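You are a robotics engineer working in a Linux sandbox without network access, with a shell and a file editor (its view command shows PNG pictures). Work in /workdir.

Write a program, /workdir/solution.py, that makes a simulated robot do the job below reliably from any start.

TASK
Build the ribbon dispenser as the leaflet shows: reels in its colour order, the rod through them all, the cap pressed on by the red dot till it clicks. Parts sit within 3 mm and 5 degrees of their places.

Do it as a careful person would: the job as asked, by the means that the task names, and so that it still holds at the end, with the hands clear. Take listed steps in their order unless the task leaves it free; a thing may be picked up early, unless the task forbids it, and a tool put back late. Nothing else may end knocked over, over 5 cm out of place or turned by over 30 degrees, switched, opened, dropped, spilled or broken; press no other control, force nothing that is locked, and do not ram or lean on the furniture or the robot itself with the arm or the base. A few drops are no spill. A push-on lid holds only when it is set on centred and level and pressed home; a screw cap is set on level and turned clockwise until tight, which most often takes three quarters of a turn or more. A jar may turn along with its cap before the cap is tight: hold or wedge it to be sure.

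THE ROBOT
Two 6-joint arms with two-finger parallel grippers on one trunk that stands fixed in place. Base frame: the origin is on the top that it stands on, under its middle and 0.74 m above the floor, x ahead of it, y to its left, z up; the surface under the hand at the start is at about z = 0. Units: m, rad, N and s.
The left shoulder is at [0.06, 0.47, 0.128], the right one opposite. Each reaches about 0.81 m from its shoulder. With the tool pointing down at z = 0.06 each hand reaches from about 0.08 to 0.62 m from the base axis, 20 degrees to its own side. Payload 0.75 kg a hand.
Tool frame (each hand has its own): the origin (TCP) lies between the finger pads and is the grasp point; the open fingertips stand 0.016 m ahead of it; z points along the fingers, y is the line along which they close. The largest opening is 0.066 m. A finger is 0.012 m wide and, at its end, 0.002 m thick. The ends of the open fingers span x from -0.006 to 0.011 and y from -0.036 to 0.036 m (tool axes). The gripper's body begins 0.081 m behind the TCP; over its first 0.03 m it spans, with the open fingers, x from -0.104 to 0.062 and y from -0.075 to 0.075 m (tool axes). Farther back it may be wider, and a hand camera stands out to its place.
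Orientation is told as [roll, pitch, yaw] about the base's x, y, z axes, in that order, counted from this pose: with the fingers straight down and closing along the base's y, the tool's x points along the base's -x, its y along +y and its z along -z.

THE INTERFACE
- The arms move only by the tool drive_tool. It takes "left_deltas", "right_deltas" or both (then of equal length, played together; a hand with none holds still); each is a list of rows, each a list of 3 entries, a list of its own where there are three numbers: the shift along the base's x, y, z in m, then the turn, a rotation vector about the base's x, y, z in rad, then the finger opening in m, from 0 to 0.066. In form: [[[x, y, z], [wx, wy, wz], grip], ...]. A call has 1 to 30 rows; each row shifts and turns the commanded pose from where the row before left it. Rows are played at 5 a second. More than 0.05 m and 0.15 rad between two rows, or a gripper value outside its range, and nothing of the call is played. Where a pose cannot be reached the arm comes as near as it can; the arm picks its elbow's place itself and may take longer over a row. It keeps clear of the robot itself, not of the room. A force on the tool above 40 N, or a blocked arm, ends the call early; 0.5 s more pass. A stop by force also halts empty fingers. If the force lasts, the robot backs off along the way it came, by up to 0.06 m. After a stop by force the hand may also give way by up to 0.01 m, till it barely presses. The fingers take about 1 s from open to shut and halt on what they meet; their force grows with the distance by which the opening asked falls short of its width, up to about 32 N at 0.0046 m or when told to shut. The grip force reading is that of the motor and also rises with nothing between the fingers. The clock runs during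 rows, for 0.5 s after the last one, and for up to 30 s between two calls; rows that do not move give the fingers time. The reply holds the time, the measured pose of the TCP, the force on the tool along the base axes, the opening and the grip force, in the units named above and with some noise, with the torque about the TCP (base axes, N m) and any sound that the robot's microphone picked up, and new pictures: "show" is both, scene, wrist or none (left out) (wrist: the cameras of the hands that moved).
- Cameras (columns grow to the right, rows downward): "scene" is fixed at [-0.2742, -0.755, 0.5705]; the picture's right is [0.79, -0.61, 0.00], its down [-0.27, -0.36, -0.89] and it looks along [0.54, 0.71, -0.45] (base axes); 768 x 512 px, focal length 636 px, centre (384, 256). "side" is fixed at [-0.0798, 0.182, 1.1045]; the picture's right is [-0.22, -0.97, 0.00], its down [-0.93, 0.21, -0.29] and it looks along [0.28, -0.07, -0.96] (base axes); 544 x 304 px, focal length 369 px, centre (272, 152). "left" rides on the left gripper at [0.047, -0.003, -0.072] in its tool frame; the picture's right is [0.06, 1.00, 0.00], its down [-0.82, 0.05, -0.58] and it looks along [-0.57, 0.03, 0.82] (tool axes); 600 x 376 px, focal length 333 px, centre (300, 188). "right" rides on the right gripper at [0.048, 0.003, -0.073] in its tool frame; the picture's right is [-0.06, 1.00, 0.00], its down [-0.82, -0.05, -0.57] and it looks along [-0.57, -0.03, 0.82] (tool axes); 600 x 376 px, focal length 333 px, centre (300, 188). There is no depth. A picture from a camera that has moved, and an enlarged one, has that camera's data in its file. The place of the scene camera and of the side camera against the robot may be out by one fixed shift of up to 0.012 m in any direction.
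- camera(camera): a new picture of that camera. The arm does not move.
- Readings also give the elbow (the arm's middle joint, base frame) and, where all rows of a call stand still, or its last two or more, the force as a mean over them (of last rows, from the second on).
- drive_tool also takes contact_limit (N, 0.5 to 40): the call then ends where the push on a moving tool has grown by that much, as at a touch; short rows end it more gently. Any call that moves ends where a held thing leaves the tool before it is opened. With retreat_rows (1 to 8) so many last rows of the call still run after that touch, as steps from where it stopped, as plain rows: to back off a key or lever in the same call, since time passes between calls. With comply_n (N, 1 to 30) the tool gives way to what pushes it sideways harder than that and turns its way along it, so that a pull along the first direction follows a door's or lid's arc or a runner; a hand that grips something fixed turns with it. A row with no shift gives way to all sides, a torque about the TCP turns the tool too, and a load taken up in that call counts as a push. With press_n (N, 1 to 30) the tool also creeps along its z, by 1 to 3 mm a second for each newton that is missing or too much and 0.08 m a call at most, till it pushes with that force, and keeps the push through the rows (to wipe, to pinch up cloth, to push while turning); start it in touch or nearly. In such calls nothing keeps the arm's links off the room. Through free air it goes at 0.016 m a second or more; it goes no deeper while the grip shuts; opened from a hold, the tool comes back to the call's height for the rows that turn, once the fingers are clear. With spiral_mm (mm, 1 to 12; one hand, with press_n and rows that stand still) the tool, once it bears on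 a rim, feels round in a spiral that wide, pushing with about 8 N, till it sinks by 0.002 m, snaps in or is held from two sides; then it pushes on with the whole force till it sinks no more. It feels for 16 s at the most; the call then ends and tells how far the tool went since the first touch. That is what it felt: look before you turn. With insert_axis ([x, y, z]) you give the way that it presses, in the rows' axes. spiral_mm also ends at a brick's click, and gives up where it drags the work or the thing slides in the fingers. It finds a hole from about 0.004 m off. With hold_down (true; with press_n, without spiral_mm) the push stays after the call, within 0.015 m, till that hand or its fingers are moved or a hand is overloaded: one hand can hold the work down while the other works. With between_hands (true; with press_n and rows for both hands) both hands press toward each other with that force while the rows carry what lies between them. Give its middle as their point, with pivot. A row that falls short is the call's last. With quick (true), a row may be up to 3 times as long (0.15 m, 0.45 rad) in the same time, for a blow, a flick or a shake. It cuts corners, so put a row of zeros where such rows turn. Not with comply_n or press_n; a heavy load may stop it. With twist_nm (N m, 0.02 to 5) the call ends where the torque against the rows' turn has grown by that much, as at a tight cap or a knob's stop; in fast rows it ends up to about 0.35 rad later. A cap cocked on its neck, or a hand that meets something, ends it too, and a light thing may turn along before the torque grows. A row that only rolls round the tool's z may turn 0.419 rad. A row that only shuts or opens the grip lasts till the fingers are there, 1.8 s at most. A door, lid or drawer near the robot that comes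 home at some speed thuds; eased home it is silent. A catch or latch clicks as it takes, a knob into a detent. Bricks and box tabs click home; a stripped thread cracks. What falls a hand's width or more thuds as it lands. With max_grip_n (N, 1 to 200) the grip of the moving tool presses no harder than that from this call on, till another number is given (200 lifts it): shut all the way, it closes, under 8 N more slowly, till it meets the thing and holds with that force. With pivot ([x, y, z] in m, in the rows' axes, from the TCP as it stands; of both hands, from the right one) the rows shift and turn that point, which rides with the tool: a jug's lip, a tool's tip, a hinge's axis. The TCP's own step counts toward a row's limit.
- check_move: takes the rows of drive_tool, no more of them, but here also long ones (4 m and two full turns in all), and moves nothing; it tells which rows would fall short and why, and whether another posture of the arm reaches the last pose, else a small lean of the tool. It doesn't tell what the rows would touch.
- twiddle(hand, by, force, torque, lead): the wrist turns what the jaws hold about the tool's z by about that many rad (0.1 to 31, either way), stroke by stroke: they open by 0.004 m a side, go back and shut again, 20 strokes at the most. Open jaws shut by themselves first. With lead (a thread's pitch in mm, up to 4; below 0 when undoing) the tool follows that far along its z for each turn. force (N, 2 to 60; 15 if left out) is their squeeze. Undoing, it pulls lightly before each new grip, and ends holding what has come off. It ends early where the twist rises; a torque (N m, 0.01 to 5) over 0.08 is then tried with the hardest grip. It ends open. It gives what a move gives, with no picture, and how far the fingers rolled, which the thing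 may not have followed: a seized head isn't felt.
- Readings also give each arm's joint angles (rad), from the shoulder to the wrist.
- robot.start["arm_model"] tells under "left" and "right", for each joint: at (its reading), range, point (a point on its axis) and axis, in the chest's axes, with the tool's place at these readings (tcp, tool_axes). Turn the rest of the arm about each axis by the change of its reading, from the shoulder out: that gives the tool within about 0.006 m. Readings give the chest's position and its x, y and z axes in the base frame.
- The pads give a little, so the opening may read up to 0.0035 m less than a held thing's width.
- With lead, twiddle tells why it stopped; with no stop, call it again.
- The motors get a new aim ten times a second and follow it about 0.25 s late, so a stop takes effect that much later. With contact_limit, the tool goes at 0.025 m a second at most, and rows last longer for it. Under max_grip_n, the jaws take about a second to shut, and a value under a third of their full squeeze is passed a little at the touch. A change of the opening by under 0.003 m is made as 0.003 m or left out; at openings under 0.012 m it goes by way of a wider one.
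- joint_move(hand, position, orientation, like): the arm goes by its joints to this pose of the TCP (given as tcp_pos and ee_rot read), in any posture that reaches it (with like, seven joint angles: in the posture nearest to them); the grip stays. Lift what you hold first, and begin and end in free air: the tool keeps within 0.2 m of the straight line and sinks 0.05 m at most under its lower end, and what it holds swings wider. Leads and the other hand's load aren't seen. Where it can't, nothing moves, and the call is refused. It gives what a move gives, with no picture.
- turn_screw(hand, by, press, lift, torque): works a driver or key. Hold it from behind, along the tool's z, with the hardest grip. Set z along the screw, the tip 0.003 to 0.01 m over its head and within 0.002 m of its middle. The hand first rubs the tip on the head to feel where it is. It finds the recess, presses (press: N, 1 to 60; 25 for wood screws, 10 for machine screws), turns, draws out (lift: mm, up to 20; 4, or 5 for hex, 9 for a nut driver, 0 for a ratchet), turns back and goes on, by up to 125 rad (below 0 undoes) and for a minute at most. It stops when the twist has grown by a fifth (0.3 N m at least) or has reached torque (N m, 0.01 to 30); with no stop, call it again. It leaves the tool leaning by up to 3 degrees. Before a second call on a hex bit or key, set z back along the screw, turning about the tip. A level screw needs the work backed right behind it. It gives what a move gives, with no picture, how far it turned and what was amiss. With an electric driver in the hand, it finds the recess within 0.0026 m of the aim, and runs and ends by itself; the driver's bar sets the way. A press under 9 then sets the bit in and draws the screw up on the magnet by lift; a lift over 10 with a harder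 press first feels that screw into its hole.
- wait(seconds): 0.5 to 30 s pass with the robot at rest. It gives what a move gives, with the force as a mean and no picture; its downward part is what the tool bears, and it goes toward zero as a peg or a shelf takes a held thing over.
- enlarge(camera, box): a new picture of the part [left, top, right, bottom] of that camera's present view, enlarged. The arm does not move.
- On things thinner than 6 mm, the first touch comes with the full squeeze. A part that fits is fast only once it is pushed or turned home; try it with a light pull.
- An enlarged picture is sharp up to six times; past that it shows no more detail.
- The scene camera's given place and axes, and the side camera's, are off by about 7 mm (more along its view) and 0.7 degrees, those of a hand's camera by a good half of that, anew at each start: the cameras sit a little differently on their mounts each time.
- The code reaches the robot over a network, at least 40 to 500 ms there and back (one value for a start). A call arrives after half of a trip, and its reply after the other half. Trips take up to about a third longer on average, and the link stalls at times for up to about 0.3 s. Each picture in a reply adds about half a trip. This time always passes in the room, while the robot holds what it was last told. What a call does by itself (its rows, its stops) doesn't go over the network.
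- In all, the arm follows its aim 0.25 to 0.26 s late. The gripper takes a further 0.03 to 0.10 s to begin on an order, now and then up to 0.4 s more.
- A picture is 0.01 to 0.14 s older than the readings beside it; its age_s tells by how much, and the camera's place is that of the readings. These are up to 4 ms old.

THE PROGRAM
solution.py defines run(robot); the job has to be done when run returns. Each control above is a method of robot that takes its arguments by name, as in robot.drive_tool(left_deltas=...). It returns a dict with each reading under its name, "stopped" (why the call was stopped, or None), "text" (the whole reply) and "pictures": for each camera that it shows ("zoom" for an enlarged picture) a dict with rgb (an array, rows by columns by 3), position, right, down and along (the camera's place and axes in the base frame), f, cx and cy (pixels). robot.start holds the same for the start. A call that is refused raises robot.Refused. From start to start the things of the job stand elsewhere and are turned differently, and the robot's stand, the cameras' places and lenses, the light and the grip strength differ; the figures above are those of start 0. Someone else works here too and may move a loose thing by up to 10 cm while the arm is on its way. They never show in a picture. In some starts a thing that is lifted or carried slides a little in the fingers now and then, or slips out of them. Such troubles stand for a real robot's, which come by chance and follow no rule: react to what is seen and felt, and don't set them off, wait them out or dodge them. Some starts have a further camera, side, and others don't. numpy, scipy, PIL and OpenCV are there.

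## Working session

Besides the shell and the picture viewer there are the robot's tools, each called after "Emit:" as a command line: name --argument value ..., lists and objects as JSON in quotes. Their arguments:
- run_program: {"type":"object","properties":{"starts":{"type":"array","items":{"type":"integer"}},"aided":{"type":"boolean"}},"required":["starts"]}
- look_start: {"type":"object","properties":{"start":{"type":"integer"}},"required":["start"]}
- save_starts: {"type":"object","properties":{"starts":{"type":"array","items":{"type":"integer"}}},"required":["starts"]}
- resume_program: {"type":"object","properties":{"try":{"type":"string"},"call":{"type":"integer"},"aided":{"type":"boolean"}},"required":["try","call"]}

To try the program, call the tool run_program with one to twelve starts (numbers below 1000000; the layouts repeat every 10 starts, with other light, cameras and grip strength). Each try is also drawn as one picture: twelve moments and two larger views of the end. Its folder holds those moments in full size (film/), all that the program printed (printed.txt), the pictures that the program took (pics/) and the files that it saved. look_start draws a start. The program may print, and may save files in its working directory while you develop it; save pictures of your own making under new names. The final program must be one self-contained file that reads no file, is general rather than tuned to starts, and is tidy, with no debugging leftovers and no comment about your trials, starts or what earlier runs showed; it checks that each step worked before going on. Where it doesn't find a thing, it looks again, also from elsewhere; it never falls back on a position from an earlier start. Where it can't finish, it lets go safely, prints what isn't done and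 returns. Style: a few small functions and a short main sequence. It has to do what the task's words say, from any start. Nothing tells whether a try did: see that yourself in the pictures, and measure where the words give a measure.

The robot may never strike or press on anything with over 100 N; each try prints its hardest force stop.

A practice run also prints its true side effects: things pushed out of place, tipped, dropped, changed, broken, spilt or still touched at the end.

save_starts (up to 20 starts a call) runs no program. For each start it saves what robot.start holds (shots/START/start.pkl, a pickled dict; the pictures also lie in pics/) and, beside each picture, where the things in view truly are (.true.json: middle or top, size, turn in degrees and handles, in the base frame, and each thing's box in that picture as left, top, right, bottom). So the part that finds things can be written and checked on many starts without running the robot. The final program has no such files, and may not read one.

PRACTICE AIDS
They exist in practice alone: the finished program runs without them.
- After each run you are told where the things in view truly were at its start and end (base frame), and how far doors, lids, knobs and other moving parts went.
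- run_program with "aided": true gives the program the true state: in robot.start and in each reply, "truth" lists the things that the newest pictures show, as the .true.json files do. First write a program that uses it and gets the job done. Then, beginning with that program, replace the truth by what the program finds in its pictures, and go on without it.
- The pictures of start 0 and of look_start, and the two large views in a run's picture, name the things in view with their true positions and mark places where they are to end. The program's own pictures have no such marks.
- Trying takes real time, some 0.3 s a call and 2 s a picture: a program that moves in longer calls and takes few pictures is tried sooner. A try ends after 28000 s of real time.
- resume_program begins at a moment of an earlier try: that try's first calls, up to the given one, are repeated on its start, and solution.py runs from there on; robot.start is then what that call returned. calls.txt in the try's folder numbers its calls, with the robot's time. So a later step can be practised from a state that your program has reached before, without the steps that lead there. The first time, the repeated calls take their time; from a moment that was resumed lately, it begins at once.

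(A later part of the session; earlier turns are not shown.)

```bash
cd /workdir; cat src/f_bench.py
```

```text
# ---------------------------------------------------------------- what is where

REEL_ORDER = ("red", "yellow", "green", "blue")
AXIS = shift(0, 10, 48.5)
ARM_DOUBT = np.r_[[0.03] * 6, 1, 1, 1, 0.01, 0.01, 0.01]
SHAFT_HOLD, KNOB_HOLD = (52, 0, 6), (-15, 0, 0)


@dataclass(eq=False)
class Part:
    """A part of the kit. It lies loose at a pose, is in a hand, or is on the base at a pose in the base's frame."""

    name: str
    shape: Shape
    colour: str
    heights: tuple      # of its origin: on its rest, and on the bare table
    width: float        # between the fingers
    holds: list         # the tool's place on it, its lean and its roll round the part, the best first
    seat: np.ndarray    # its place in the base's frame
    play: tuple         # how freely it lies there
    clear: tuple        # the offset from the seat at which it is clear of everything
    pose = on_base = in_hand = hand = taken = None
    searches = 0


def kit():
    def holds(place, leans, roll=0):
        return [(place, lean, roll) for lean in leans]

    cheeks = [Part("cheek", CHEEK, "pale", (49, 41), 56, holds((0, 0, -3), (20, 25, 30, 15, 35, 10, 0, -8)),
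                   AXIS @ shift(x), (0.5, 0.3, 0.5, 0.5, 1, 0.5), (x / 40, 0, 35)) for x in (-80, 80)]
    reels = [Part(f"{colour} reel", REEL, colour, (38, 28), 55,
                  holds((inward, 0, 3), (20, 25, 15, 30)) + holds((inward, 0, 10), (15, 5, -10), -28)
                  + holds((inward, 0, 3), (10, 0)), AXIS @ shift(x), (2, 0.5, 0.5, 1, 1.5, 1.5), (2 * inward, 0, 70))
             for colour, x, inward in zip(REEL_ORDER, (-60, -20, 20, 60), (3, 0, 0, -3))]
    rod = Part("rod", ROD, "dark", (24, 11), 8, holds(SHAFT_HOLD, (15, 10, 20, 5, 0, -5)),
               AXIS @ shift(-86), (3, 1, 1.5, 1, 1, 0.7), (-222, 0, 0))
    cap = Part("cap", CAP, "red", (20, 11), 22, holds((4, 0, 12.5), (20, 15, 10, 5, 0, -5, -10)),
               AXIS @ shift(99), (3, 1, 1, 1, 2, 2), (35, 0, 0))
    bar_holds = [hold for x, roll in itertools.product((0, 40), (0, -13, -26))
                 for hold in holds((x, 0, 13.5), (5, -5, 12, -10), roll)]
    bar = Part("guide bar", BAR, "dark", (24, 6), 18, bar_holds,
               shift(0, -39, 27), (0.7, 0.7, 3, 2, 2, 0.5), (0, -4, 45))
    return cheeks, reels, rod, cap, bar


class Bench:
    def __init__(self, robot):
        self.left, self.right = Arm(robot, "left"), Arm(robot, "right")
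        self.cheeks, self.reels, self.rod, self.cap, self.bar = kit()
        self.parts = [*self.cheeks, *self.reels, self.rod, self.cap, self.bar]
        self.base = self.level = self.helper = self.post = None
        self.lost = True
        self.doubt = np.diag(np.r_[ARM_DOUBT, ARM_DOUBT, 100, 100, 1] ** 2)

    def where(self, part):
        if part.hand:
            return part.hand.at @ part.in_hand
        return part.pose if part.on_base is None else self.base @ part.on_base

    def off_seat(self, part):
        """How far the part is from its place, in millimetres and degrees."""
        return twist(inv(self.base @ part.seat) @ self.where(part)) / RADIANS

    def threaded(self, part):
        return part is self.rod and self.off_seat(part)[0] > -183 and np.linalg.norm(self.off_seat(part)[1:3]) < 15

    def other(self, arm):
        return self.left if arm is self.right else self.right

    def held(self, arm):
        return next((part for part in self.parts if part.hand is arm), None)

    def placed(self):
        return [part for part in self.parts if part.on_base is not None]

    def assembly(self):
        """The base and what is on it, as one shape."""
        shape = Shape().add(BASE, pose())
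        for part in self.placed():
            shape.add(part.shape, part.on_base)
        return shape

    def covers(self, but=()):
        """Everything known that may hide something from a camera."""
        bodies = [Body(part.shape, self.where(part)) for part in self.parts
                  if part not in but and self.where(part) is not None]
        bodies += [Body(BASE, self.base)] if self.base is not None and BASE not in but else []
        return [Body(hand_cover(arm.opening), arm.at) for arm in (self.left, self.right)] + bodies

    def learn(self, arm, seen):
        """The base lies flat and mostly stays put: what a sight of it says against that is an error of the arm."""
        if self.level is None:
            self.level = shift(*seen.pose[:2, 3]) @ turn(Z, heading(seen.pose))
        tool, slopes = arm.at, np.zeros((6, 27))
        own = np.hstack([arm.chain(arm.joints + arm.errors[:6])[1], np.kron(np.eye(2), tool[:3, :3])])
        own[:3] += np.cross(own[3:].T, seen.pose[:3, 3] - tool[:3, 3]).T
        slopes[:, np.arange(12) + 12 * (arm is self.right)], slopes[[0, 1, 5], [24, 25, 26]] = -own, 1
        to_base = np.kron(np.eye(2), self.level[:3, :3].T)
        slopes, miss = to_base @ slopes, to_base @ way(self.level, seen.pose)
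        noise = np.diag((2 * seen.doubt) ** 2 + (RADIANS * [0.4, 0.4, 0.4, 0.15, 0.15, 0.15]) ** 2)
        for push in ([0.3, 0.3, 0.002], [100, 100, 1]):
            doubt = self.doubt + np.diag(np.r_[np.zeros(24), push] ** 2)
            weights = np.linalg.inv(slopes @ doubt @ slopes.T + noise)
            say("   learn", arm.side, miss / RADIANS, "chi", miss @ weights @ miss)
            if miss @ weights @ miss < 25:
                gain = doubt @ slopes.T @ weights
                step, self.doubt = gain @ miss, doubt - gain @ slopes @ doubt
                self.left.errors, self.right.errors = self.left.errors + step[:12], self.right.errors + step[12:24]
                self.level = moved(self.level, np.r_[step[24:26], 0, 0, 0, step[26]])
                break
        self.base = arm.at @ inv(tool) @ seen.pose

    def locate(self, view, slack=2, sweep=True):
        """The base as the view shows it, with the parts on it as further landmarks."""
        at, slack = self.base, slack * np.array([1, 1, 1, 0.3, 0.3, 0.5])
        covers = self.covers(but=[BASE, *self.placed()])
        if sweep:
            guesses = around(at, (-3, 3), (-2, 2)) + around(at, range(-18, 19, 6), range(-12, 13, 6))
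            at = best_fit([view], self.assembly(), guesses, covers, slack, good=0.87).pose
        base = Body(BASE, at, slack)
        bodies = [base, *(Body(part.shape, at @ part.on_base, part.play, base) for part in self.placed())]
        fit([view], bodies, covers, (5, 3) if sweep else (10, 5, 3))
        note(f"sight {tw(inv(self.base) @ base.pose).round(1)}", view, bodies, covers)
        if sweep and sum((body.match - 0.63) * body.seen for body in bodies) <= 0:
            self.lost = True
            raise Trouble("the base is not where it was")
        return base

    def sight(self, arm, slack=2, sweep=True):
        """A picture by this hand, in which the base is found; its camera's pose is given in the base's frame."""
        view = arm.look()
        base = self.locate(view, slack, sweep)
        view.pose = inv(base.pose) @ view.pose
        self.learn(arm, base)
        return view

    def follow(self):
        """See how far the base has slid since the last watch, by the helper's camera, which has stood still."""
        view = self.helper.look()
        view.pose = self.post
        self.base = self.base @ untwist(twist(inv(self.base) @ self.locate(view).pose) * [1, 1, 0, 0, 0, 1])

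    def measure(self, part, views, guesses, slack):
        """Fit a part that is in a hand or on the base to the pictures. Tells how well they show it, 0 if not."""
        body = best_fit(views, part.shape, guesses, self.covers(but=[part]), slack)
        for view in views: note(f"measure {part.name} {tw(inv(guesses[0]) @ body.pose).round(1)}", view, [body], self.covers(but=[part]))
        shown = body.match > 0.65 and body.seen > 20
        if shown and part.hand:
            part.in_hand = inv(part.hand.at) @ body.pose
        elif shown:
            part.on_base = inv(self.base) @ body.pose
        return shown * body.match

    def check_grip(self, part, views):
        """See how the part sits in the fingers; it may have slid and turned there."""
        before, size = self.where(part), np.linalg.norm(carry(part.in_hand, part.shape.dots[:, :3]), axis=1).max()
        roll = 1.5 if part.shape is CHEEK else 0.05
        for xs, zs in (((-5, 0, 5), (-4, 0, 4, 8)), (range(-15, 16, 5), range(-4, 25, 4))):
            slips = around(before, xs, (0,), zs, np.arange(-2, 3) * 280 / size, part.hand.at)
            match = self.measure(part, views, [self.where(part), *slips[1:]], (2, 0.7, 2, roll, 3, 1.5))
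            if match > 0.77:
                return
        if not match:
            raise Trouble(f"the {part.name} is not seen in the fingers")

    def watch(self, arm):
        """See where the base is, and how the part in this hand sits in it; the helper adds a second picture."""
        part = self.held(arm)
        if self.helper and self.threaded(part):
            return self.follow()
        views = [self.sight(self.helper), self.sight(arm, sweep=False)] if self.helper else [self.sight(arm)]
        for view in views:
            view.pose = self.base @ view.pose
        self.post = views[0].pose
        if part and not self.threaded(part):
            self.check_grip(part, views)
        return views
```

```bash
cd /workdir; cat src/g_job.py
```

```text
# ---------------------------------------------------------------- getting about

def tool_pose(place, yaw=0.0, lean=0.0):
    """Fingers down, leaning away from the camera; at yaw 0 the camera looks along x."""
    return pose(place) @ turn(Z, yaw + 180) @ turn(X, 180) @ turn(Y, -lean)


def hold_pose(arm, place, lean):
    """The tool on a part: the fingers close across the rod's line, and the camera is on the arm's own side."""
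    return tool_pose(place, 180 if arm.side == "right" else 0, lean)


def lookout(arm, x, y, lean):
    """A pose high on the arm's own side, from which its camera looks down and toward the other side."""
    side = 1 if arm.side == "left" else -1
    return tool_pose((x, side * y, 290), -90 * side, lean)


def raised(at, height=135):
    return shift(z=max(0, height - at[2, 3])) @ at


def eased(arm, at):
    """The pose itself or, if that would stretch the arm out, the same one leaning toward the shoulder."""
    for goal in (at @ turn(Y, -lean) for lean in (0, 8, 16, 24)):
        with suppress(Trouble):
            if np.all(arm.path([goal])[-1] > BENT):
                return goal
    return at


def travel(arm, goal, height=135):
    """Go up, across and down to the goal, or straight there if it is close."""
    if gap(arm.at, goal)[0] > 25:
        corners = [arm.at, goal] if arm.at[2, 3] < height else [goal]
        arm.move(*(eased(arm, raised(corner, height)) for corner in corners))
    arm.settle(eased(arm, goal), within=2.5)


def park(arm):
    if gap(arm.at, lookout(arm, 250, 440, 0))[0] > 40:
        travel(arm, lookout(arm, 250, 440, 0))


# ---------------------------------------------------------------- looking for things

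MIDDLE, OUTER, INNER, NEAR = (180, 260, -10), (240, 380, -22), (240, 250, -22), (70, 270, -22)
LOOKOUTS = [MIDDLE, INNER, NEAR, OUTER, (290, 200, -12), (110, 160, -15)]
POSTS = {"right": ((-110, 10), 210, 205, (210, 204, 197, 190)), "left": ((-45, -39), 200, 170, (45, 35, 25, 15, 5, -5))}
MAST = (-50, 0)
RESTS = {ROD: (ROD_REST, shift(-85.5, 0, 24)), BAR: (BOARD, shift(65, 0, 24))}
TUMBLES = {CHEEK: (10, 6, 5, 0, 10, 8), REEL: (12, 6, 3, 0, 6, 12), ROD: (8, 8, 0, 0, 0, 6), BAR: (8, 8, 0, 0, 0, 6)}


def mount_camera(arm, view):
    """Find where the camera sits on the hand, from the open fingers in its picture."""
    guesses = around(arm.at, (-6, -2, 2, 6), (-6, -2, 2, 6), (-5, 5), frame=view.pose)
    fingers = max((fitted([view], finger_shape(arm.opening), guess, (), (4, 4, 5, 0.4, 0.4, 0.4)) for guess in guesses),
                  key=merit)
    note("mount", view, [fingers], ())
    if fingers.match > 0.85:
        arm.eye, arm.mounted = inv(fingers.pose) @ view.pose, True
        view.pose = arm.at @ arm.eye


def find_base(bench, arm):
    """Find the base, then see it from two more sides, which also shows the errors of this arm."""
    bench.lost = True
    for place in LOOKOUTS:
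        travel(arm, lookout(arm, *place))
        view = arm.look()
        if not arm.mounted:
            mount_camera(arm, view)
        covers = bench.covers(but=[BASE, *bench.placed()])
        base = search(view, BASE, "pale", 0, covers, (10, 10, 8, 4, 4, 8), bench.assembly())
        note("base", view, [base] if base else [], covers)
        if arm.mounted and base and base.match > 0.8 and base.seen > 200:
            bench.learn(arm, base)
            for x, lean in ((170, 5), (110, 25)):
                travel(arm, bench.base @ hold_pose(arm, (x if arm is bench.right else -x, 10, 150), lean))
                bench.sight(arm, slack=5)
            bench.lost = False
            return
    raise Trouble("the base is not found")


def on_rest(view, part, rest, covers):
    """The part, fitted where it would lie on this rest, either way round."""
    guesses = [rest.pose @ turn(Z, yaw) @ RESTS[part.shape][1] for yaw in (0, 180)]
    return max((fitted([view], part.shape, guess, covers, (3, 1.5, 0.3, 1, 0.2, 1)) for guess in guesses), key=merit)


def facing_right(at):
    return at @ turn(Z, 180) if at[1, 0] > 0 else at


def recognise(bench, view, part):
    """The pose of a loose part, if the picture shows it."""
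    covers = bench.covers(but=[part])
    if part.shape in RESTS:
        rest = search(view, RESTS[part.shape][0], "dark", 0, covers)
        note("rest", view, [rest] if rest else [], covers)
        body = on_rest(view, part, rest, covers) if rest and rest.match > 0.8 else None
    else:
        body = search(view, part.shape, part.colour, part.heights[0], covers, solid=0.3 if part.shape is REEL else 0.68)
    note(part.name, view, [body] if body else [], covers)
    if not body or body.match < 0.7 or body.seen < 25:
        return None
    return body.pose if part is bench.rod else facing_right(body.pose)


def find(bench, arm, part):
    """Look from one place after another for the part, and for others like it."""
    first = NEAR if part in (bench.rod, bench.cap) else OUTER
    places = sorted(LOOKOUTS, key=lambda place: place != first)
    for _ in places:
        travel(arm, lookout(arm, *places[part.searches % len(places)]))
        part.searches += 1
        view = arm.look()
        for other in bench.parts:
            if other.shape is part.shape and bench.where(other) is None:
                other.pose = recognise(bench, view, other)
        if part.pose is not None:
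            return
    raise Trouble(f"the {part.name} is not found")


def look_closely(bench, arm, part):
    """The pose of the loose part under the hand, or None if it is not there."""
    view, covers, steps, slack = arm.look(), bench.covers(but=[part]), (-10, -5, 0, 5, 10), (5, 5, 3, 1, 1, 4)
    if part is bench.rod:
        rest = best_fit([view], ROD_REST, around(part.pose @ inv(RESTS[ROD][1]), steps, steps), bench.covers(), slack)
        note("pick rest", view, [rest], bench.covers())
        body = on_rest(view, part, rest, covers)
    else:
        yaws = (0, -30, 30, -60, 60, 90) if part is bench.cap else (0,)
        guesses = [guess for yaw in yaws for guess in around(facing_right(part.pose @ turn(Z, yaw)), steps, steps,
                                                             np.subtract(part.heights, part.pose[2, 3]))]
        body = best_fit([view], part.shape, guesses, covers, slack)
    if body.match < 0.8 and part.shape in TUMBLES:
        rival = scatter_fit(view, part.shape, part.pose, covers, TUMBLES[part.shape])
        say("   scatter", body.match, rival.match, merit(rival) / max(merit(body), 0.01))
        body = rival if rival.match > max(0.78, body.match + 0.15) else body
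    note(f"pick {part.name} {tw(inv(part.pose) @ body.pose).round(1)} z {body.pose[2, 3]:.1f}", view, [body], covers)
    mistaken = any(colour_evidence(view, colour, covers)[silhouette(view, [body])].sum() > 0
                   for colour in REEL_ORDER if part.shape is REEL and colour != part.colour)
    return body.pose if body.match > 0.7 and not mistaken else None


def post_helper(bench, arm):
    """Have this hand's camera watch from aside: the far end of a long part is hard to judge from the hand on it."""
    target, distance, height, yaws = POSTS[arm.side]
    for yaw in yaws if bench.helper is None else ():
        goal = bench.base @ shift(*target) @ turn(Z, yaw) @ tool_pose((-distance, 0, height), 0, 10)
        if np.linalg.norm(goal[:2, 3] - MAST) > 130 and arm.reaches(goal):
            travel(arm, goal)
            say("helper", arm.side, yaw, goal[:3, 3])
            bench.helper = arm
            return


# ---------------------------------------------------------------- handling

NUDGES = [(0, 0), (0, 0), (0.7, 0), (-0.7, 0), (0, 0.7), (0, -0.7), (1.4, 0), (-1.4, 0)]


def nearby(arm, at, margin):
    """The pose moved by this margin toward the shoulder, away from it, and toward the trunk."""
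    outward = unit((at[:3, 3] - arm.pivots[0]) * [1, 1, 0])
    return [pose(margin * sense) @ at for sense in (-outward, outward, -X)]


def upright(tool):
    """Whether the hand and its camera stay clear of what stands round the fingers."""
    return -14 < np.degrees(np.arcsin(-tool[2, 0])) < 37


def choose_hold(bench, arm, part):
    """The tool's pose on the part and in the room, such that the arm reaches both the part and its seat."""
    for margin, (place, lean, roll) in itertools.product((10, 4, 0), part.holds):
        hold = hold_pose(arm, place, lean)
        grasp, seat = part.pose @ turn(X, roll) @ hold, bench.base @ part.seat
        ends = [end for at in (grasp, seat @ shift(*part.clear) @ hold, seat @ hold) for end in nearby(arm, at, margin)]
        above = grasp @ shift(z=-60)
        if upright(grasp) and arm.reaches(raised(above), above, grasp, raised(grasp), *ends):
            say("hold", place, lean, roll, "margin", margin)
            return hold, grasp
    part.pose = None
    raise Trouble(f"the {part.name} is out of reach")


def approach(bench, arm, part):
    """Bring the open hand over the part, until a close look shows it where it was thought to be."""
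    arm.grip = OPEN
    for _ in range(5):
        if part.pose is None:
            find(bench, arm, part)
        hold, grasp = choose_hold(bench, arm, part)
        travel(arm, grasp @ shift(z=-60))
        expected, part.pose = part.pose, look_closely(bench, arm, part)
        if part.pose is not None and np.all(np.less(gap(expected @ hold, part.pose @ hold), (8, 5))):
            return hold, part.pose @ inv(expected) @ grasp
    raise Trouble(f"the {part.name} is not where it was seen")


def grasp_at(arm, grasp, width):
    arm.grip = min(OPEN, width + 20)
    arm.settle(grasp @ shift(z=-40), within=1.5)
    arm.settle(grasp, pace=12)
    arm.fingers(0)
    say("grip", arm.opening, tw(inv(grasp) @ arm.at))
    if not width - 7 < arm.opening < width + 3:
        raise Trouble("the fingers did not get hold")


def pick(bench, arm, part):
    hold, grasp = approach(bench, arm, part)
    grasp_at(arm, grasp, part.width)
    part.hand, part.in_hand, part.taken = arm, inv(hold), (arm.joints, hold)
    arm.move(shift(z=55) @ arm.at, pace=8, free=False)


def back_off(arm, opening):
    arm.fingers(opening)
    arm.move(eased(arm, arm.at @ shift(z=-60)), pace=15, free=False)
    arm.grip = OPEN


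def let_go(bench, part, opening):
    arm = part.hand
    part.on_base, part.hand = inv(bench.base) @ bench.where(part), None
    back_off(arm, opening)


def put_back(part, along=0):
    """Set the held part down where it was taken from, or this far along its length from there."""
    arm, (joints, hold) = part.hand, part.taken
    aside = pose(along * part.pose[:3, 0])
    goal = shift(z=3) @ aside @ arm.tool(joints) @ pose(inv(hold)[:3, 3] - part.in_hand[:3, 3])
    travel(arm, shift(z=15) @ goal @ shift(z=-40))
    arm.settle(shift(z=15) @ goal)
    arm.move(goal, pace=5, free=False)
    part.hand, part.pose = None, aside @ part.pose
    back_off(arm, min(OPEN, part.width + 20))


def aim_for(bench, part, offset):
    """The tool's pose at which the held part has this pose, counted from its seat."""
    goal = bench.base @ part.seat @ offset @ inv(part.in_hand)
    if not upright(goal):
        raise Trouble(f"the {part.name} has turned too far in the fingers")
    pad = carry(inv(part.in_hand), PAD)
    if part.shape is REEL and np.any((pad[:, 2] < 4) & (pad[:, 0] * np.sign(part.clear[0]) < -12)):
        raise Trouble(f"the {part.name} has slid so far that the fingers would catch the cheek")
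    return goal


def bring(bench, arm, part):
    """Take the part, unless it is in the hand already, and hold it clear of its seat."""
    if not part.hand:
        pick(bench, arm, part)
    travel(arm, aim_for(bench, part, shift(*part.clear)))
    bench.watch(arm)


def line_up(bench, part, offset, within):
    """Bring the held part to this pose, counted from its seat, and correct by what the cameras see."""
    for _ in range(3):
        part.hand.settle(aim_for(bench, part, offset), within=within, pace=12)
        bench.watch(part.hand)
        miss = bench.off_seat(part) - twist(offset) / RADIANS
        say("line up", part.name, offset[:3, 3], miss, "in hand", tw(part.in_hand))
        if np.abs(miss).max() < 1.3 * within:
            return


def enter(bench, part, outward, mouth, depth, within, sway=0):
    """Start the held part into its hole, whose mouth it meets this far out from its seat.
    With a sway, it comes from one side and bears on a guide that stands at the other side of the hole."""
    arm = part.hand
    for pitch, yaw in NUDGES:
        nudge = shift(-pitch) @ turn(Y, pitch) @ turn(Z, yaw)
        line_up(bench, part, pose((mouth + 3) * outward - sway * X) @ nudge, within)
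        outs = (mouth + 2, mouth - depth) if sway else (mouth - depth,)
        arm.move(*(aim_for(bench, part, pose(out * outward + sway * X) @ nudge) for out in outs), pace=3, free=False)
        say("enter", part.name, bench.off_seat(part), arm.force)
        bench.watch(arm)
        say("entered", part.name, bench.off_seat(part), "in hand", tw(part.in_hand))
        if bench.off_seat(part)[:3] @ outward < mouth - 0.4 * depth:
            return
        arm.move(pose(bench.base[:3, :3] @ outward * 4) @ arm.at, free=False)
    raise Trouble(f"the {part.name} does not go in")


def lower(bench, part, height):
    """Push the held part down its hole until it is no higher than this above its seat."""
    for extra in (1.5, 2, 4, 6):
        if bench.off_seat(part)[2] > height:
            part.hand.move(aim_for(bench, part, shift(z=height - extra)), pace=3, free=False)
            say("lower", bench.off_seat(part), part.hand.force)


def slide(bench, rod, end, lift):
    """Push the rod on in short steps, a little high so that its tip stays low. If the base goes along, draw back."""
    for attempt, (pitch, yaw) in enumerate(NUDGES[1:5]):
        start = bench.off_seat(rod)[0] - 8 * (attempt > 0)
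        for x in np.linspace(start, end, int(abs(end - start) / 15) + 2):
            nudge = turn(Y, 0.3 * lift + pitch) @ turn(Z, yaw)
            rod.hand.move(aim_for(bench, rod, shift(x, 0, lift) @ nudge), pace=6)
            say("slide", x, bench.off_seat(rod), rod.hand.force)
            bench.watch(rod.hand)
            say("slid", x, bench.off_seat(rod))
            if bench.off_seat(rod)[0] < x - 5:
                say("TROUBLE snag")
                break
        else:
            return
    raise Trouble("the rod is stuck")


def check_seat(bench, arm, part, along=3.5):
    """Look at a part that was let go; if it is not in its place, it counts as loose again."""
    released = part.on_base
    for distance in (70, 45):
        part.on_base = part.seat
        travel(arm, bench.base @ part.seat @ inv(part.in_hand) @ shift(z=-distance))
        views = bench.watch(arm)
        guesses = [*around(bench.base @ part.seat, zs=(5, 10)), bench.base @ released]
        shown = bench.measure(part, views, guesses, np.maximum(part.play, 3 * np.eye(6)[2]))
        say("placed", part.name, shown, bench.off_seat(part))
        if shown and np.all(np.abs(bench.off_seat(part)) < (along, 2.5, 2.5, 4, 4, 4)):
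            part.on_base = part.seat
            return
    part.pose, part.on_base = bench.where(part) if shown else None, None
    raise Trouble(f"the {part.name} is not in its place")


# ---------------------------------------------------------------- the steps of the leaflet

def fit_cheek(bench, arm, cheek):
    if cheek.on_base is None:
        bring(bench, arm, cheek)
        line_up(bench, cheek, shift(cheek.clear[0], 0, 22), 2)
        enter(bench, cheek, Z, 10, 7, 0.7, sway=-cheek.clear[0] / 2)
        lower(bench, cheek, 0.5)
        let_go(bench, cheek, OPEN)
    check_seat(bench, arm, cheek)


def set_reel(bench, arm, reel):
    if reel.on_base is None:
        bring(bench, arm, reel)
        line_up(bench, reel, shift(reel.clear[0] / 2, 0, 22), 2)
        enter(bench, reel, Z, 8, 7, 0.9)
        lower(bench, reel, 0.5)
        let_go(bench, reel, OPEN)
    check_seat(bench, arm, reel)


def start_rod(bench, arm, rod):
    """Thread the rod, held by its shaft, until the fingers are close to the cheek."""
    if rod.on_base is None:
        if not rod.hand:
            pick(bench, arm, rod)
        post_helper(bench, bench.other(arm))
        travel(arm, aim_for(bench, rod, shift(rod.clear[0], 0, 45)), height=100)
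        bench.watch(arm)
        line_up(bench, rod, shift(*rod.clear), 1.5)
        enter(bench, rod, -X, 187, 9, 0.9)
        slide(bench, rod, -14 - inv(rod.in_hand)[0, 3], 1)
        let_go(bench, rod, 30)


def hold_knob(bench, arm, rod):
    hold = hold_pose(arm, KNOB_HOLD, 20)
    post_helper(bench, bench.other(arm))
    travel(arm, bench.where(rod) @ hold @ shift(z=-50), height=100)
    views = bench.watch(arm)
    if not bench.measure(rod, views, around(bench.where(rod), range(-18, 19, 6), pitches=(-2, 0, 2)), rod.play):
        raise Trouble("the rod is not where it was left")
    say("rod", bench.off_seat(rod))
    grasp_at(arm, bench.where(rod) @ hold, 22)
    rod.hand, rod.in_hand, rod.on_base = arm, inv(arm.at) @ bench.where(rod), None


def push_rod(bench, arm, rod):
    """Push the rod by its knob through the far cheek, and keep hold of it."""
    if not rod.hand:
        hold_knob(bench, arm, rod)
    if bench.off_seat(rod)[0] < -23:
        slide(bench, rod, -33, 1)
        enter(bench, rod, -X, 27, 9, 1)
    slide(bench, rod, -0.5, 0)
    bench.helper = None


def squeeze(bench, limit):
    """Both hands bear toward each other along the rod, until the cap clicks or the push has grown to the limit.
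    The last of the way is left to the hand that feels less of its own friction."""
    lines, senses = {bench.left: bench.left.at, bench.right: bench.right.at}, {bench.left: 1, bench.right: -1}
    pushing = list(lines)
    with suppress(Trouble):
        for _ in range(60):
            loads, plans = {arm: np.linalg.norm(arm.force) for arm in pushing}, {}
            pushing = pushing if max(loads.values()) < 22 else [min(loads, key=loads.get)]
            if bench.right.clicked or min(loads.values()) > limit:
                break
            for arm, line in lines.items():
                axis, stray = np.r_[senses[arm] * bench.base[:3, 0], 0, 0, 0], way(arm.at, line)
                step = 1.4 * (arm in pushing) * axis + 0.6 * (stray - (stray @ axis) * axis)
                plans[arm] = [arm.aim + np.linalg.solve(arm.chain(arm.joints)[1], step)] * 2
            play(plans)
            say("press", *(tw(inv(bench.base @ AXIS) @ a.at)[:3] for a in lines), *(a.force @ bench.base[:3, :3] for a in lines), [a.side for a in pushing])
    play({arm: [arm.aim + share * (arm.joints + arm.sag - arm.aim) for share in (0.3, 0.6, 1, 1)] for arm in lines})


def set_on_cap(bench, arm, cap):
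    """Push the cap onto the rod, against the hand that holds the knob, as hard as the two grips hold."""
    if not bench.rod.hand:
        push_rod(bench, bench.left, bench.rod)
    arm.clicked = False
    bring(bench, arm, cap)
    enter(bench, cap, X, 14.5, 7.5, 0.8)
    squeeze(bench, 24)


def back_up(bench, arm, x):
    """Set the tips of the shut fingers on the rod's line, this far along it."""
    for lean in (30, 35, 25, 20):
        tips = AXIS @ hold_pose(arm, (x, 0, -2), lean) @ shift(2.4, 0, -16)
        if arm.reaches(bench.base @ tips @ shift(z=-50), bench.base @ tips):
            break
    say("back up", arm.side, lean)
    travel(arm, bench.base @ tips @ shift(z=-50), height=100)
    bench.watch(arm)
    arm.fingers(0)
    arm.settle(bench.base @ tips, pace=10)


def press_cap(bench, arm, cap):
    """A cap that is too stiff for the grips is pressed home between the fingertips."""
    if cap.on_base is None and not (cap.hand and arm.clicked):
        set_on_cap(bench, arm, cap)
    for part in (part for part in (cap, bench.rod) if part.hand):
        let_go(bench, part, 40)
    bench.rod.on_base = bench.rod.seat
    if not arm.clicked:
        check_seat(bench, arm, cap, along=9)
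        back_up(bench, bench.left, -119)
        back_up(bench, bench.right, 123)
        squeeze(bench, 40)
        for hand in (bench.right, bench.left):
            back_off(hand, 0)
    if not arm.clicked:
        raise Trouble("the cap did not click")
    check_seat(bench, arm, cap)


def lay_bar(bench, arm, bar):
    """The reels leave no room for the fingers further down, so the bar slides the last of the way by itself."""
    post_helper(bench, bench.other(arm))
    if bar.on_base is None:
        if not bar.hand:
            pick(bench, arm, bar)
        if arm.opening > bar.width + 0.3:
            put_back(bar, along=-90)
            raise Trouble("the guide bar was gripped askew, and now lies where the hand can stand upright")
        bring(bench, arm, bar)
        enter(bench, bar, Z, 14, 6.5, 0.8)
        lower(bench, bar, 8)
        let_go(bench, bar, 21)
    check_seat(bench, arm, bar)


# ---------------------------------------------------------------- carrying on after trouble

def withdraw(bench, part):
    """Draw the held part back along the line of its seat, if it is on that line."""
    offset, outward = bench.off_seat(part)[:3], unit(np.array(part.clear))
    left = (part.clear - offset) @ outward
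    if left > 0 and np.linalg.norm(np.cross(offset, outward)) < 15:
        goal = pose(bench.base[:3, :3] @ outward * left) @ part.hand.at
        part.hand.move(eased(part.hand, goal), pace=8, free=False)


def recover(bench, arm, part):
    """Stop pushing, and get the hand and what it holds clear."""
    for hand in (bench.left, bench.right):
        hand.relax()
    for held in (held for held in bench.parts if held.hand and held.hand.opening < 2.5):
        last = bench.where(held)
        held.on_base = inv(bench.base) @ last if bench.threaded(held) else None
        held.hand, held.pose = None, shift(*last[:2, 3], held.heights[0]) @ turn(Z, heading(last))
    if not part.hand:
        if arm.at[2, 3] < 100:
            back_off(arm, min(OPEN, max(arm.opening, part.width) + 10))
    elif part is bench.rod and inv(part.in_hand)[0, 3] < 0:
        let_go(bench, part, 40)
    elif not (part is bench.cap and arm.clicked):
        withdraw(bench, part)
        if part.shape in (REEL, CAP):
            put_back(part)


def make_room(bench, arm):
    other = bench.other(arm)
    if other is not bench.helper and not bench.threaded(bench.held(other)):
        park(other)


def prepare(bench, arm):
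    """Know where the base is (an empty hand has to look for it), and get the idle hand out of the way."""
    if bench.lost or not arm.mounted:
        bench.helper, finder = None, bench.other(arm) if bench.held(arm) else arm
        make_room(bench, finder)
        find_base(bench, finder)
    make_room(bench, arm)


def persist(bench, step, arm, part):
    """Do one step; after trouble, get clear and try again. Tells whether it is done."""
    for attempt in range(5):
        try:
            if attempt:
                recover(bench, arm, part)
            prepare(bench, arm)
            step(bench, arm, part)
            return True
        except Trouble as trouble:
            say("TROUBLE", part.name, trouble)
            print(f"Trouble with the {part.name}: {trouble}")
    return False


def clear_away(bench):
    """Set down what is still held, and take both hands out of the way."""
    for part in (part for part in bench.parts[::-1] if part.hand):
        with suppress(Trouble):
            recover(bench, part.hand, part)
            if part.hand and (part is bench.cap or bench.threaded(part)):
                let_go(bench, part, 40)
            elif part.hand:
                put_back(part)
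    for arm in (bench.left, bench.right):
        with suppress(Trouble):
            if arm.at[2, 3] < 100:
                back_off(arm, min(OPEN, arm.opening + 20))
        with suppress(Trouble):
            park(arm)


def run(robot):
    bench = Bench(robot)
    left, right = bench.left, bench.right
    steps = [*((fit_cheek, right, cheek) for cheek in bench.cheeks),
             *((set_reel, left, reel) for reel in bench.reels[::-1]),
             (start_rod, left, bench.rod), (push_rod, left, bench.rod),
             (press_cap, right, bench.cap), (lay_bar, right, bench.bar)]
    while steps and persist(bench, *steps[0]):
        steps.pop(0)
    clear_away(bench)
    print("Not done: " + ", ".join(dict.fromkeys(part.name for _, _, part in steps)) if steps else "Done.")
```

```bash
cd /workdir; cat /tmp/ed.py; cat dev/build.sh; cat dev/z_debug.py; cat dev/t_moved.py; cat /tmp/rd.py
```

```text
def sub(f,a,b):
    f='/workdir/src/'+f if not f.startswith('/') else f
    s=open(f).read(); assert s.count(a)==1,(f,s.count(a),a); open(f,'w').write(s.replace(a,b))
def between(f,a,b,new):
    f='/workdir/src/'+f
    s=open(f).read(); i=s.index(a); j=s.index(b,i) if b else len(s); open(f,'w').write(s[:i]+new+s[j:])
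#!/bin/bash
cd /workdir; cat src/[a-y]_*.py > solution.py
if [ "$1" != final ]; then cat dev/z_debug.py >> solution.py
else sed -i -E '/^\s*((for view in views|if [^:]*): )?(say|note)\(/d' solution.py; grep -nE '\b(say|note|tw)\(' solution.py; fi
python3 -c "import ast;ast.parse(open('solution.py').read())" && wc -l solution.py


import pickle as _pickle, time as _time
np.set_printoptions(precision=2, suppress=True, linewidth=200, legacy='1.25')
_S = dict(n=0, calls=0, t=0, moves=[])
_LOG = open('log.txt', 'w')
def tw(T): return twist(T) / RADIANS
def say(*a): print(f"[c{_S['calls']} t{_S['t']:.0f} p{_time.process_time():.0f}]", *[round(float(x), 2) if isinstance(x, float) else x for x in a], flush=True, file=_LOG)
def _name(shape):
    return next((k for k, v in globals().items() if v is shape and k.isupper()), None)
def _pack(b, bodies):
    d = dict(b.__dict__); d['shape'] = _name(b.shape) or b.shape; d['carrier'] = bodies.index(b.carrier) if b.carrier in bodies else None
    if not isinstance(d['shape'], str): d['shape'] = dict(b.shape.__dict__)
    return d
def note(label, view, bodies, covers):
    _S['n'] += 1; bodies = list(bodies)
    say(f"#{_S['n']}", label, [f"{_name(b.shape)} {b.match:.2f}/{b.seen:.0f}" + (f" {tw(inv(b.guess) @ b.pose).round(1)}" if i == 0 or b.carrier is None else "") for i, b in enumerate(bodies)])
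    _pickle.dump(dict(label=label, jpg=cv2.imencode('.png', view.rgb)[1], f=view.f, centre=view.centre, pose=view.pose, bodies=[_pack(b, bodies) for b in bodies], covers=[_pack(b, []) for b in covers], truth=_S.get('truth')), open(f"n{_S['n']:03d}.pkl", 'wb'))
class _Spy:
    def __init__(self, robot): self._r = robot; self.start = robot.start; self.Refused = robot.Refused
    def __getattr__(self, name):
        f = getattr(self._r, name)
        def call(**kw):
            r = f(**kw); _S['calls'] += 1; _S['t'] = r.get('time_s', _S['t'])
            if r.get('truth'): _S['truth'] = r['truth']
            extra = {k: v for k, v in r.items() if not k.startswith(('left_', 'right_', 'chest', 'left joints', 'right joints')) and k not in ('text', 'pictures', 'truth', 'time_s') and v}
            extra.pop('stops so far', None)
            if extra and name != 'check_move': say('  <<', name, extra)
            if 'left the tool' in str(r.get('stopped')) and 'truth' in self.start:
                say('   DROP at', r['left_tcp_pos'], r['right_tcp_pos'])
                self._r.wait(seconds=2); _S['calls'] += 1
                for cam in ('left' if 'left hand' in r['stopped'] else 'right', 'scene'):
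                    T = self._r.camera(camera=cam)['truth']; _S['calls'] += 1
                    for t in (T['things'] if isinstance(T, dict) else T):
                        if any(w in t['name'] for w in ('cheek', 'satin', 'bar', 'reel rod', 'rod cap')): say('   DROP', cam, t['name'], t['centre'], t.get('yaw'), t.get('tilt'))
            return r
        return call
_move = Arm.move
def _logged(self, *goals, **kw):
    q0, band = self.joints, self.dead_band(goals[-1])
    _move(self, *goals, **kw)
    _S['moves'].append(dict(side=self.side, call=_S['calls'], q0=q0, q=self.joints, goal=goals[-1], at=self.at, band=band, kw=kw, aim=self.aim, err=self.errors, force=self.force, sag=self.sag))
Arm.move = _logged
_run = run
def run(robot):
    try: _run(_Spy(robot))
    finally: _pickle.dump(_S['moves'], open('moves.pkl', 'wb'))
_watch = Bench.watch
def _watched(self, arm, *a, **k):
    r = _watch(self, arm, *a, **k)
    for p in self.parts:
        if p.hand and _S.get('truth'):
            w = self.where(p) @ shift(80.5 if p is self.rod else 0, 0, -6.5 if p.shape is CHEEK else 0)
            T = _S['truth']; T = T['things'] if isinstance(T, dict) else T
            t = min(T, key=lambda t: np.linalg.norm(1e3 * np.array(t['centre']) - w[:3, 3]))
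            say('   truth', t['name'], 'est-true', w[:3, 3] - 1e3 * np.array(t['centre']), 'yaw', t['yaw'], 'tilt', t['tilt'], 'est pitch', np.degrees(np.arcsin(w[2, 0])))
    return r
Bench.watch = _watched
def _save(bench, index):
    side = lambda a: a.side if a else None
    st = dict(arms={a.side: {k: v for k, v in a.__dict__.items() if k != 'robot'} for a in (bench.left, bench.right)},
              parts=[dict(pose=p.pose, on_base=p.on_base, in_hand=p.in_hand, taken=p.taken, hand=side(p.hand)) for p in bench.parts],
              bench={k: v for k, v in bench.__dict__.items() if k in ('base', 'level', 'lost', 'doubt', 'post')}, helper=side(bench.helper), index=index, calls=_S['calls'])
    _pickle.dump(st, open(f"state{index}.pkl", 'wb'))
    say('STEP', index, 'call', _S['calls'])
_persist = persist
_RESUME = None
def persist(bench, step, arm, part):
    index = _S['step'] = _S.get('step', -1) + 1
    if _RESUME and index < _RESUME['index']: return True
    _save(bench, index)
    return _persist(bench, step, arm, part)
_binit = Bench.__init__
def _bench_init(self, robot):
    global _RESUME
    import os
    if not os.path.exists('/workdir/dev/resume.pkl'): return _binit(self, robot)
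    _RESUME = st = _pickle.load(open('/workdir/dev/resume.pkl', 'rb'))
    _ainit = Arm.__init__
    def ainit(a, robot, side): a.__dict__.update(st['arms'][side]); a.robot = robot
    Arm.__init__ = ainit; _binit(self, robot); Arm.__init__ = _ainit
    arms = {'left': self.left, 'right': self.right, None: None}
    for p, d in zip(self.parts, st['parts']): p.__dict__.update(d); p.hand = arms[d['hand']]
    self.__dict__.update(st['bench']); self.helper = arms[st['helper']]; _S['calls'] = st['calls']
Bench.__init__ = _bench_init

def _rng(robot):
    seed = int(abs(robot.start['left_tcp_pos'][0]) * 1e4) + int(abs(robot.start['right_tcp_pos'][0]) * 1e4)
    return _S.setdefault('rng', np.random.default_rng(seed))
def _push(rng, at, ok):
    for _ in range(200):
        a, d = rng.uniform(0, 2 * np.pi), rng.uniform(20, 100)
        step = np.r_[d * np.cos(a), d * np.sin(a), 0, 0, 0, np.radians(rng.uniform(-15, 15))]
        if ok(moved(at, step)): return step
    return np.zeros(6)
_pick0 = pick
def pick(bench, arm, part):
    rng = _rng(arm.robot); first = not getattr(part, 'tested', False); part.tested = True
    if first and rng.random() < 0.4:
        if part.pose is None: find(bench, arm, part)
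        step = _push(rng, part.pose, lambda T: 30 < T[0, 3] < 320 and abs(T[1, 3]) > 130 and np.linalg.norm(T[:2, 3] - arm.pivots[0][:2]) > 180)
        say('TEST MOVE', part.name, step); part.pose = moved(part.pose, step)
    _pick0(bench, arm, part)
    if first and rng.random() < 0.3:
        step = _push(rng, bench.base, lambda T: 140 < T[0, 3] < 215 and -90 < T[1, 3] < 65)
        say('TEST MOVE base', part.name, step); bench.base = moved(bench.base, step); bench.level = moved(bench.level, step)
import glob,re,numpy as np,sys
np.set_printoptions(precision=1,suppress=True,linewidth=200)
out=[]
for f in sorted(sum((glob.glob(f'/workdir/runs/{p}_*/log.txt') for p in sys.argv[1:]),[])):
    s=open(f).read()
    if 'STEP 6' not in s or 'STEP 7' not in s: continue
    a=s[s.index('STEP 6'):s.index('STEP 7')]; b=s[s.index('STEP 7'):]
    m=re.search(r'\] rod \[(.*?)\]',b)
    if not m: continue
    last=[l for l in a.splitlines() if ' sight ' in l][-1]
    reels=[float(x) for x in re.findall(r"'REEL ([\d.]+)",last)]
    z=[float(x.split()[2]) for x in re.findall(r'slide [-\d.]+ \[(.*?)\]',a)]
    ent=re.findall(r'enter rod \[(.*?)\]',a)[-1].split()
    ih=re.findall(r'entered rod.*in hand \[(.*?)\]',a)[-1].split()
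    v=np.array(m[1].split(),float)
    out.append((v[4],f"{f.split('/')[-2]:15s} rod {v[[1,2,4,5]]} worst reel {min(reels):.2f} zmin {min(z):.1f} zmean {np.mean(z):.1f} enter z {ent[2]} inhand {ih[0]} {ih[2]} {ih[4]}"))
print(len(out))
for o in sorted(out)[:12]: print(o[1])
print(np.percentile([o[0] for o in out],[10,25,50,75,90,100]))
```

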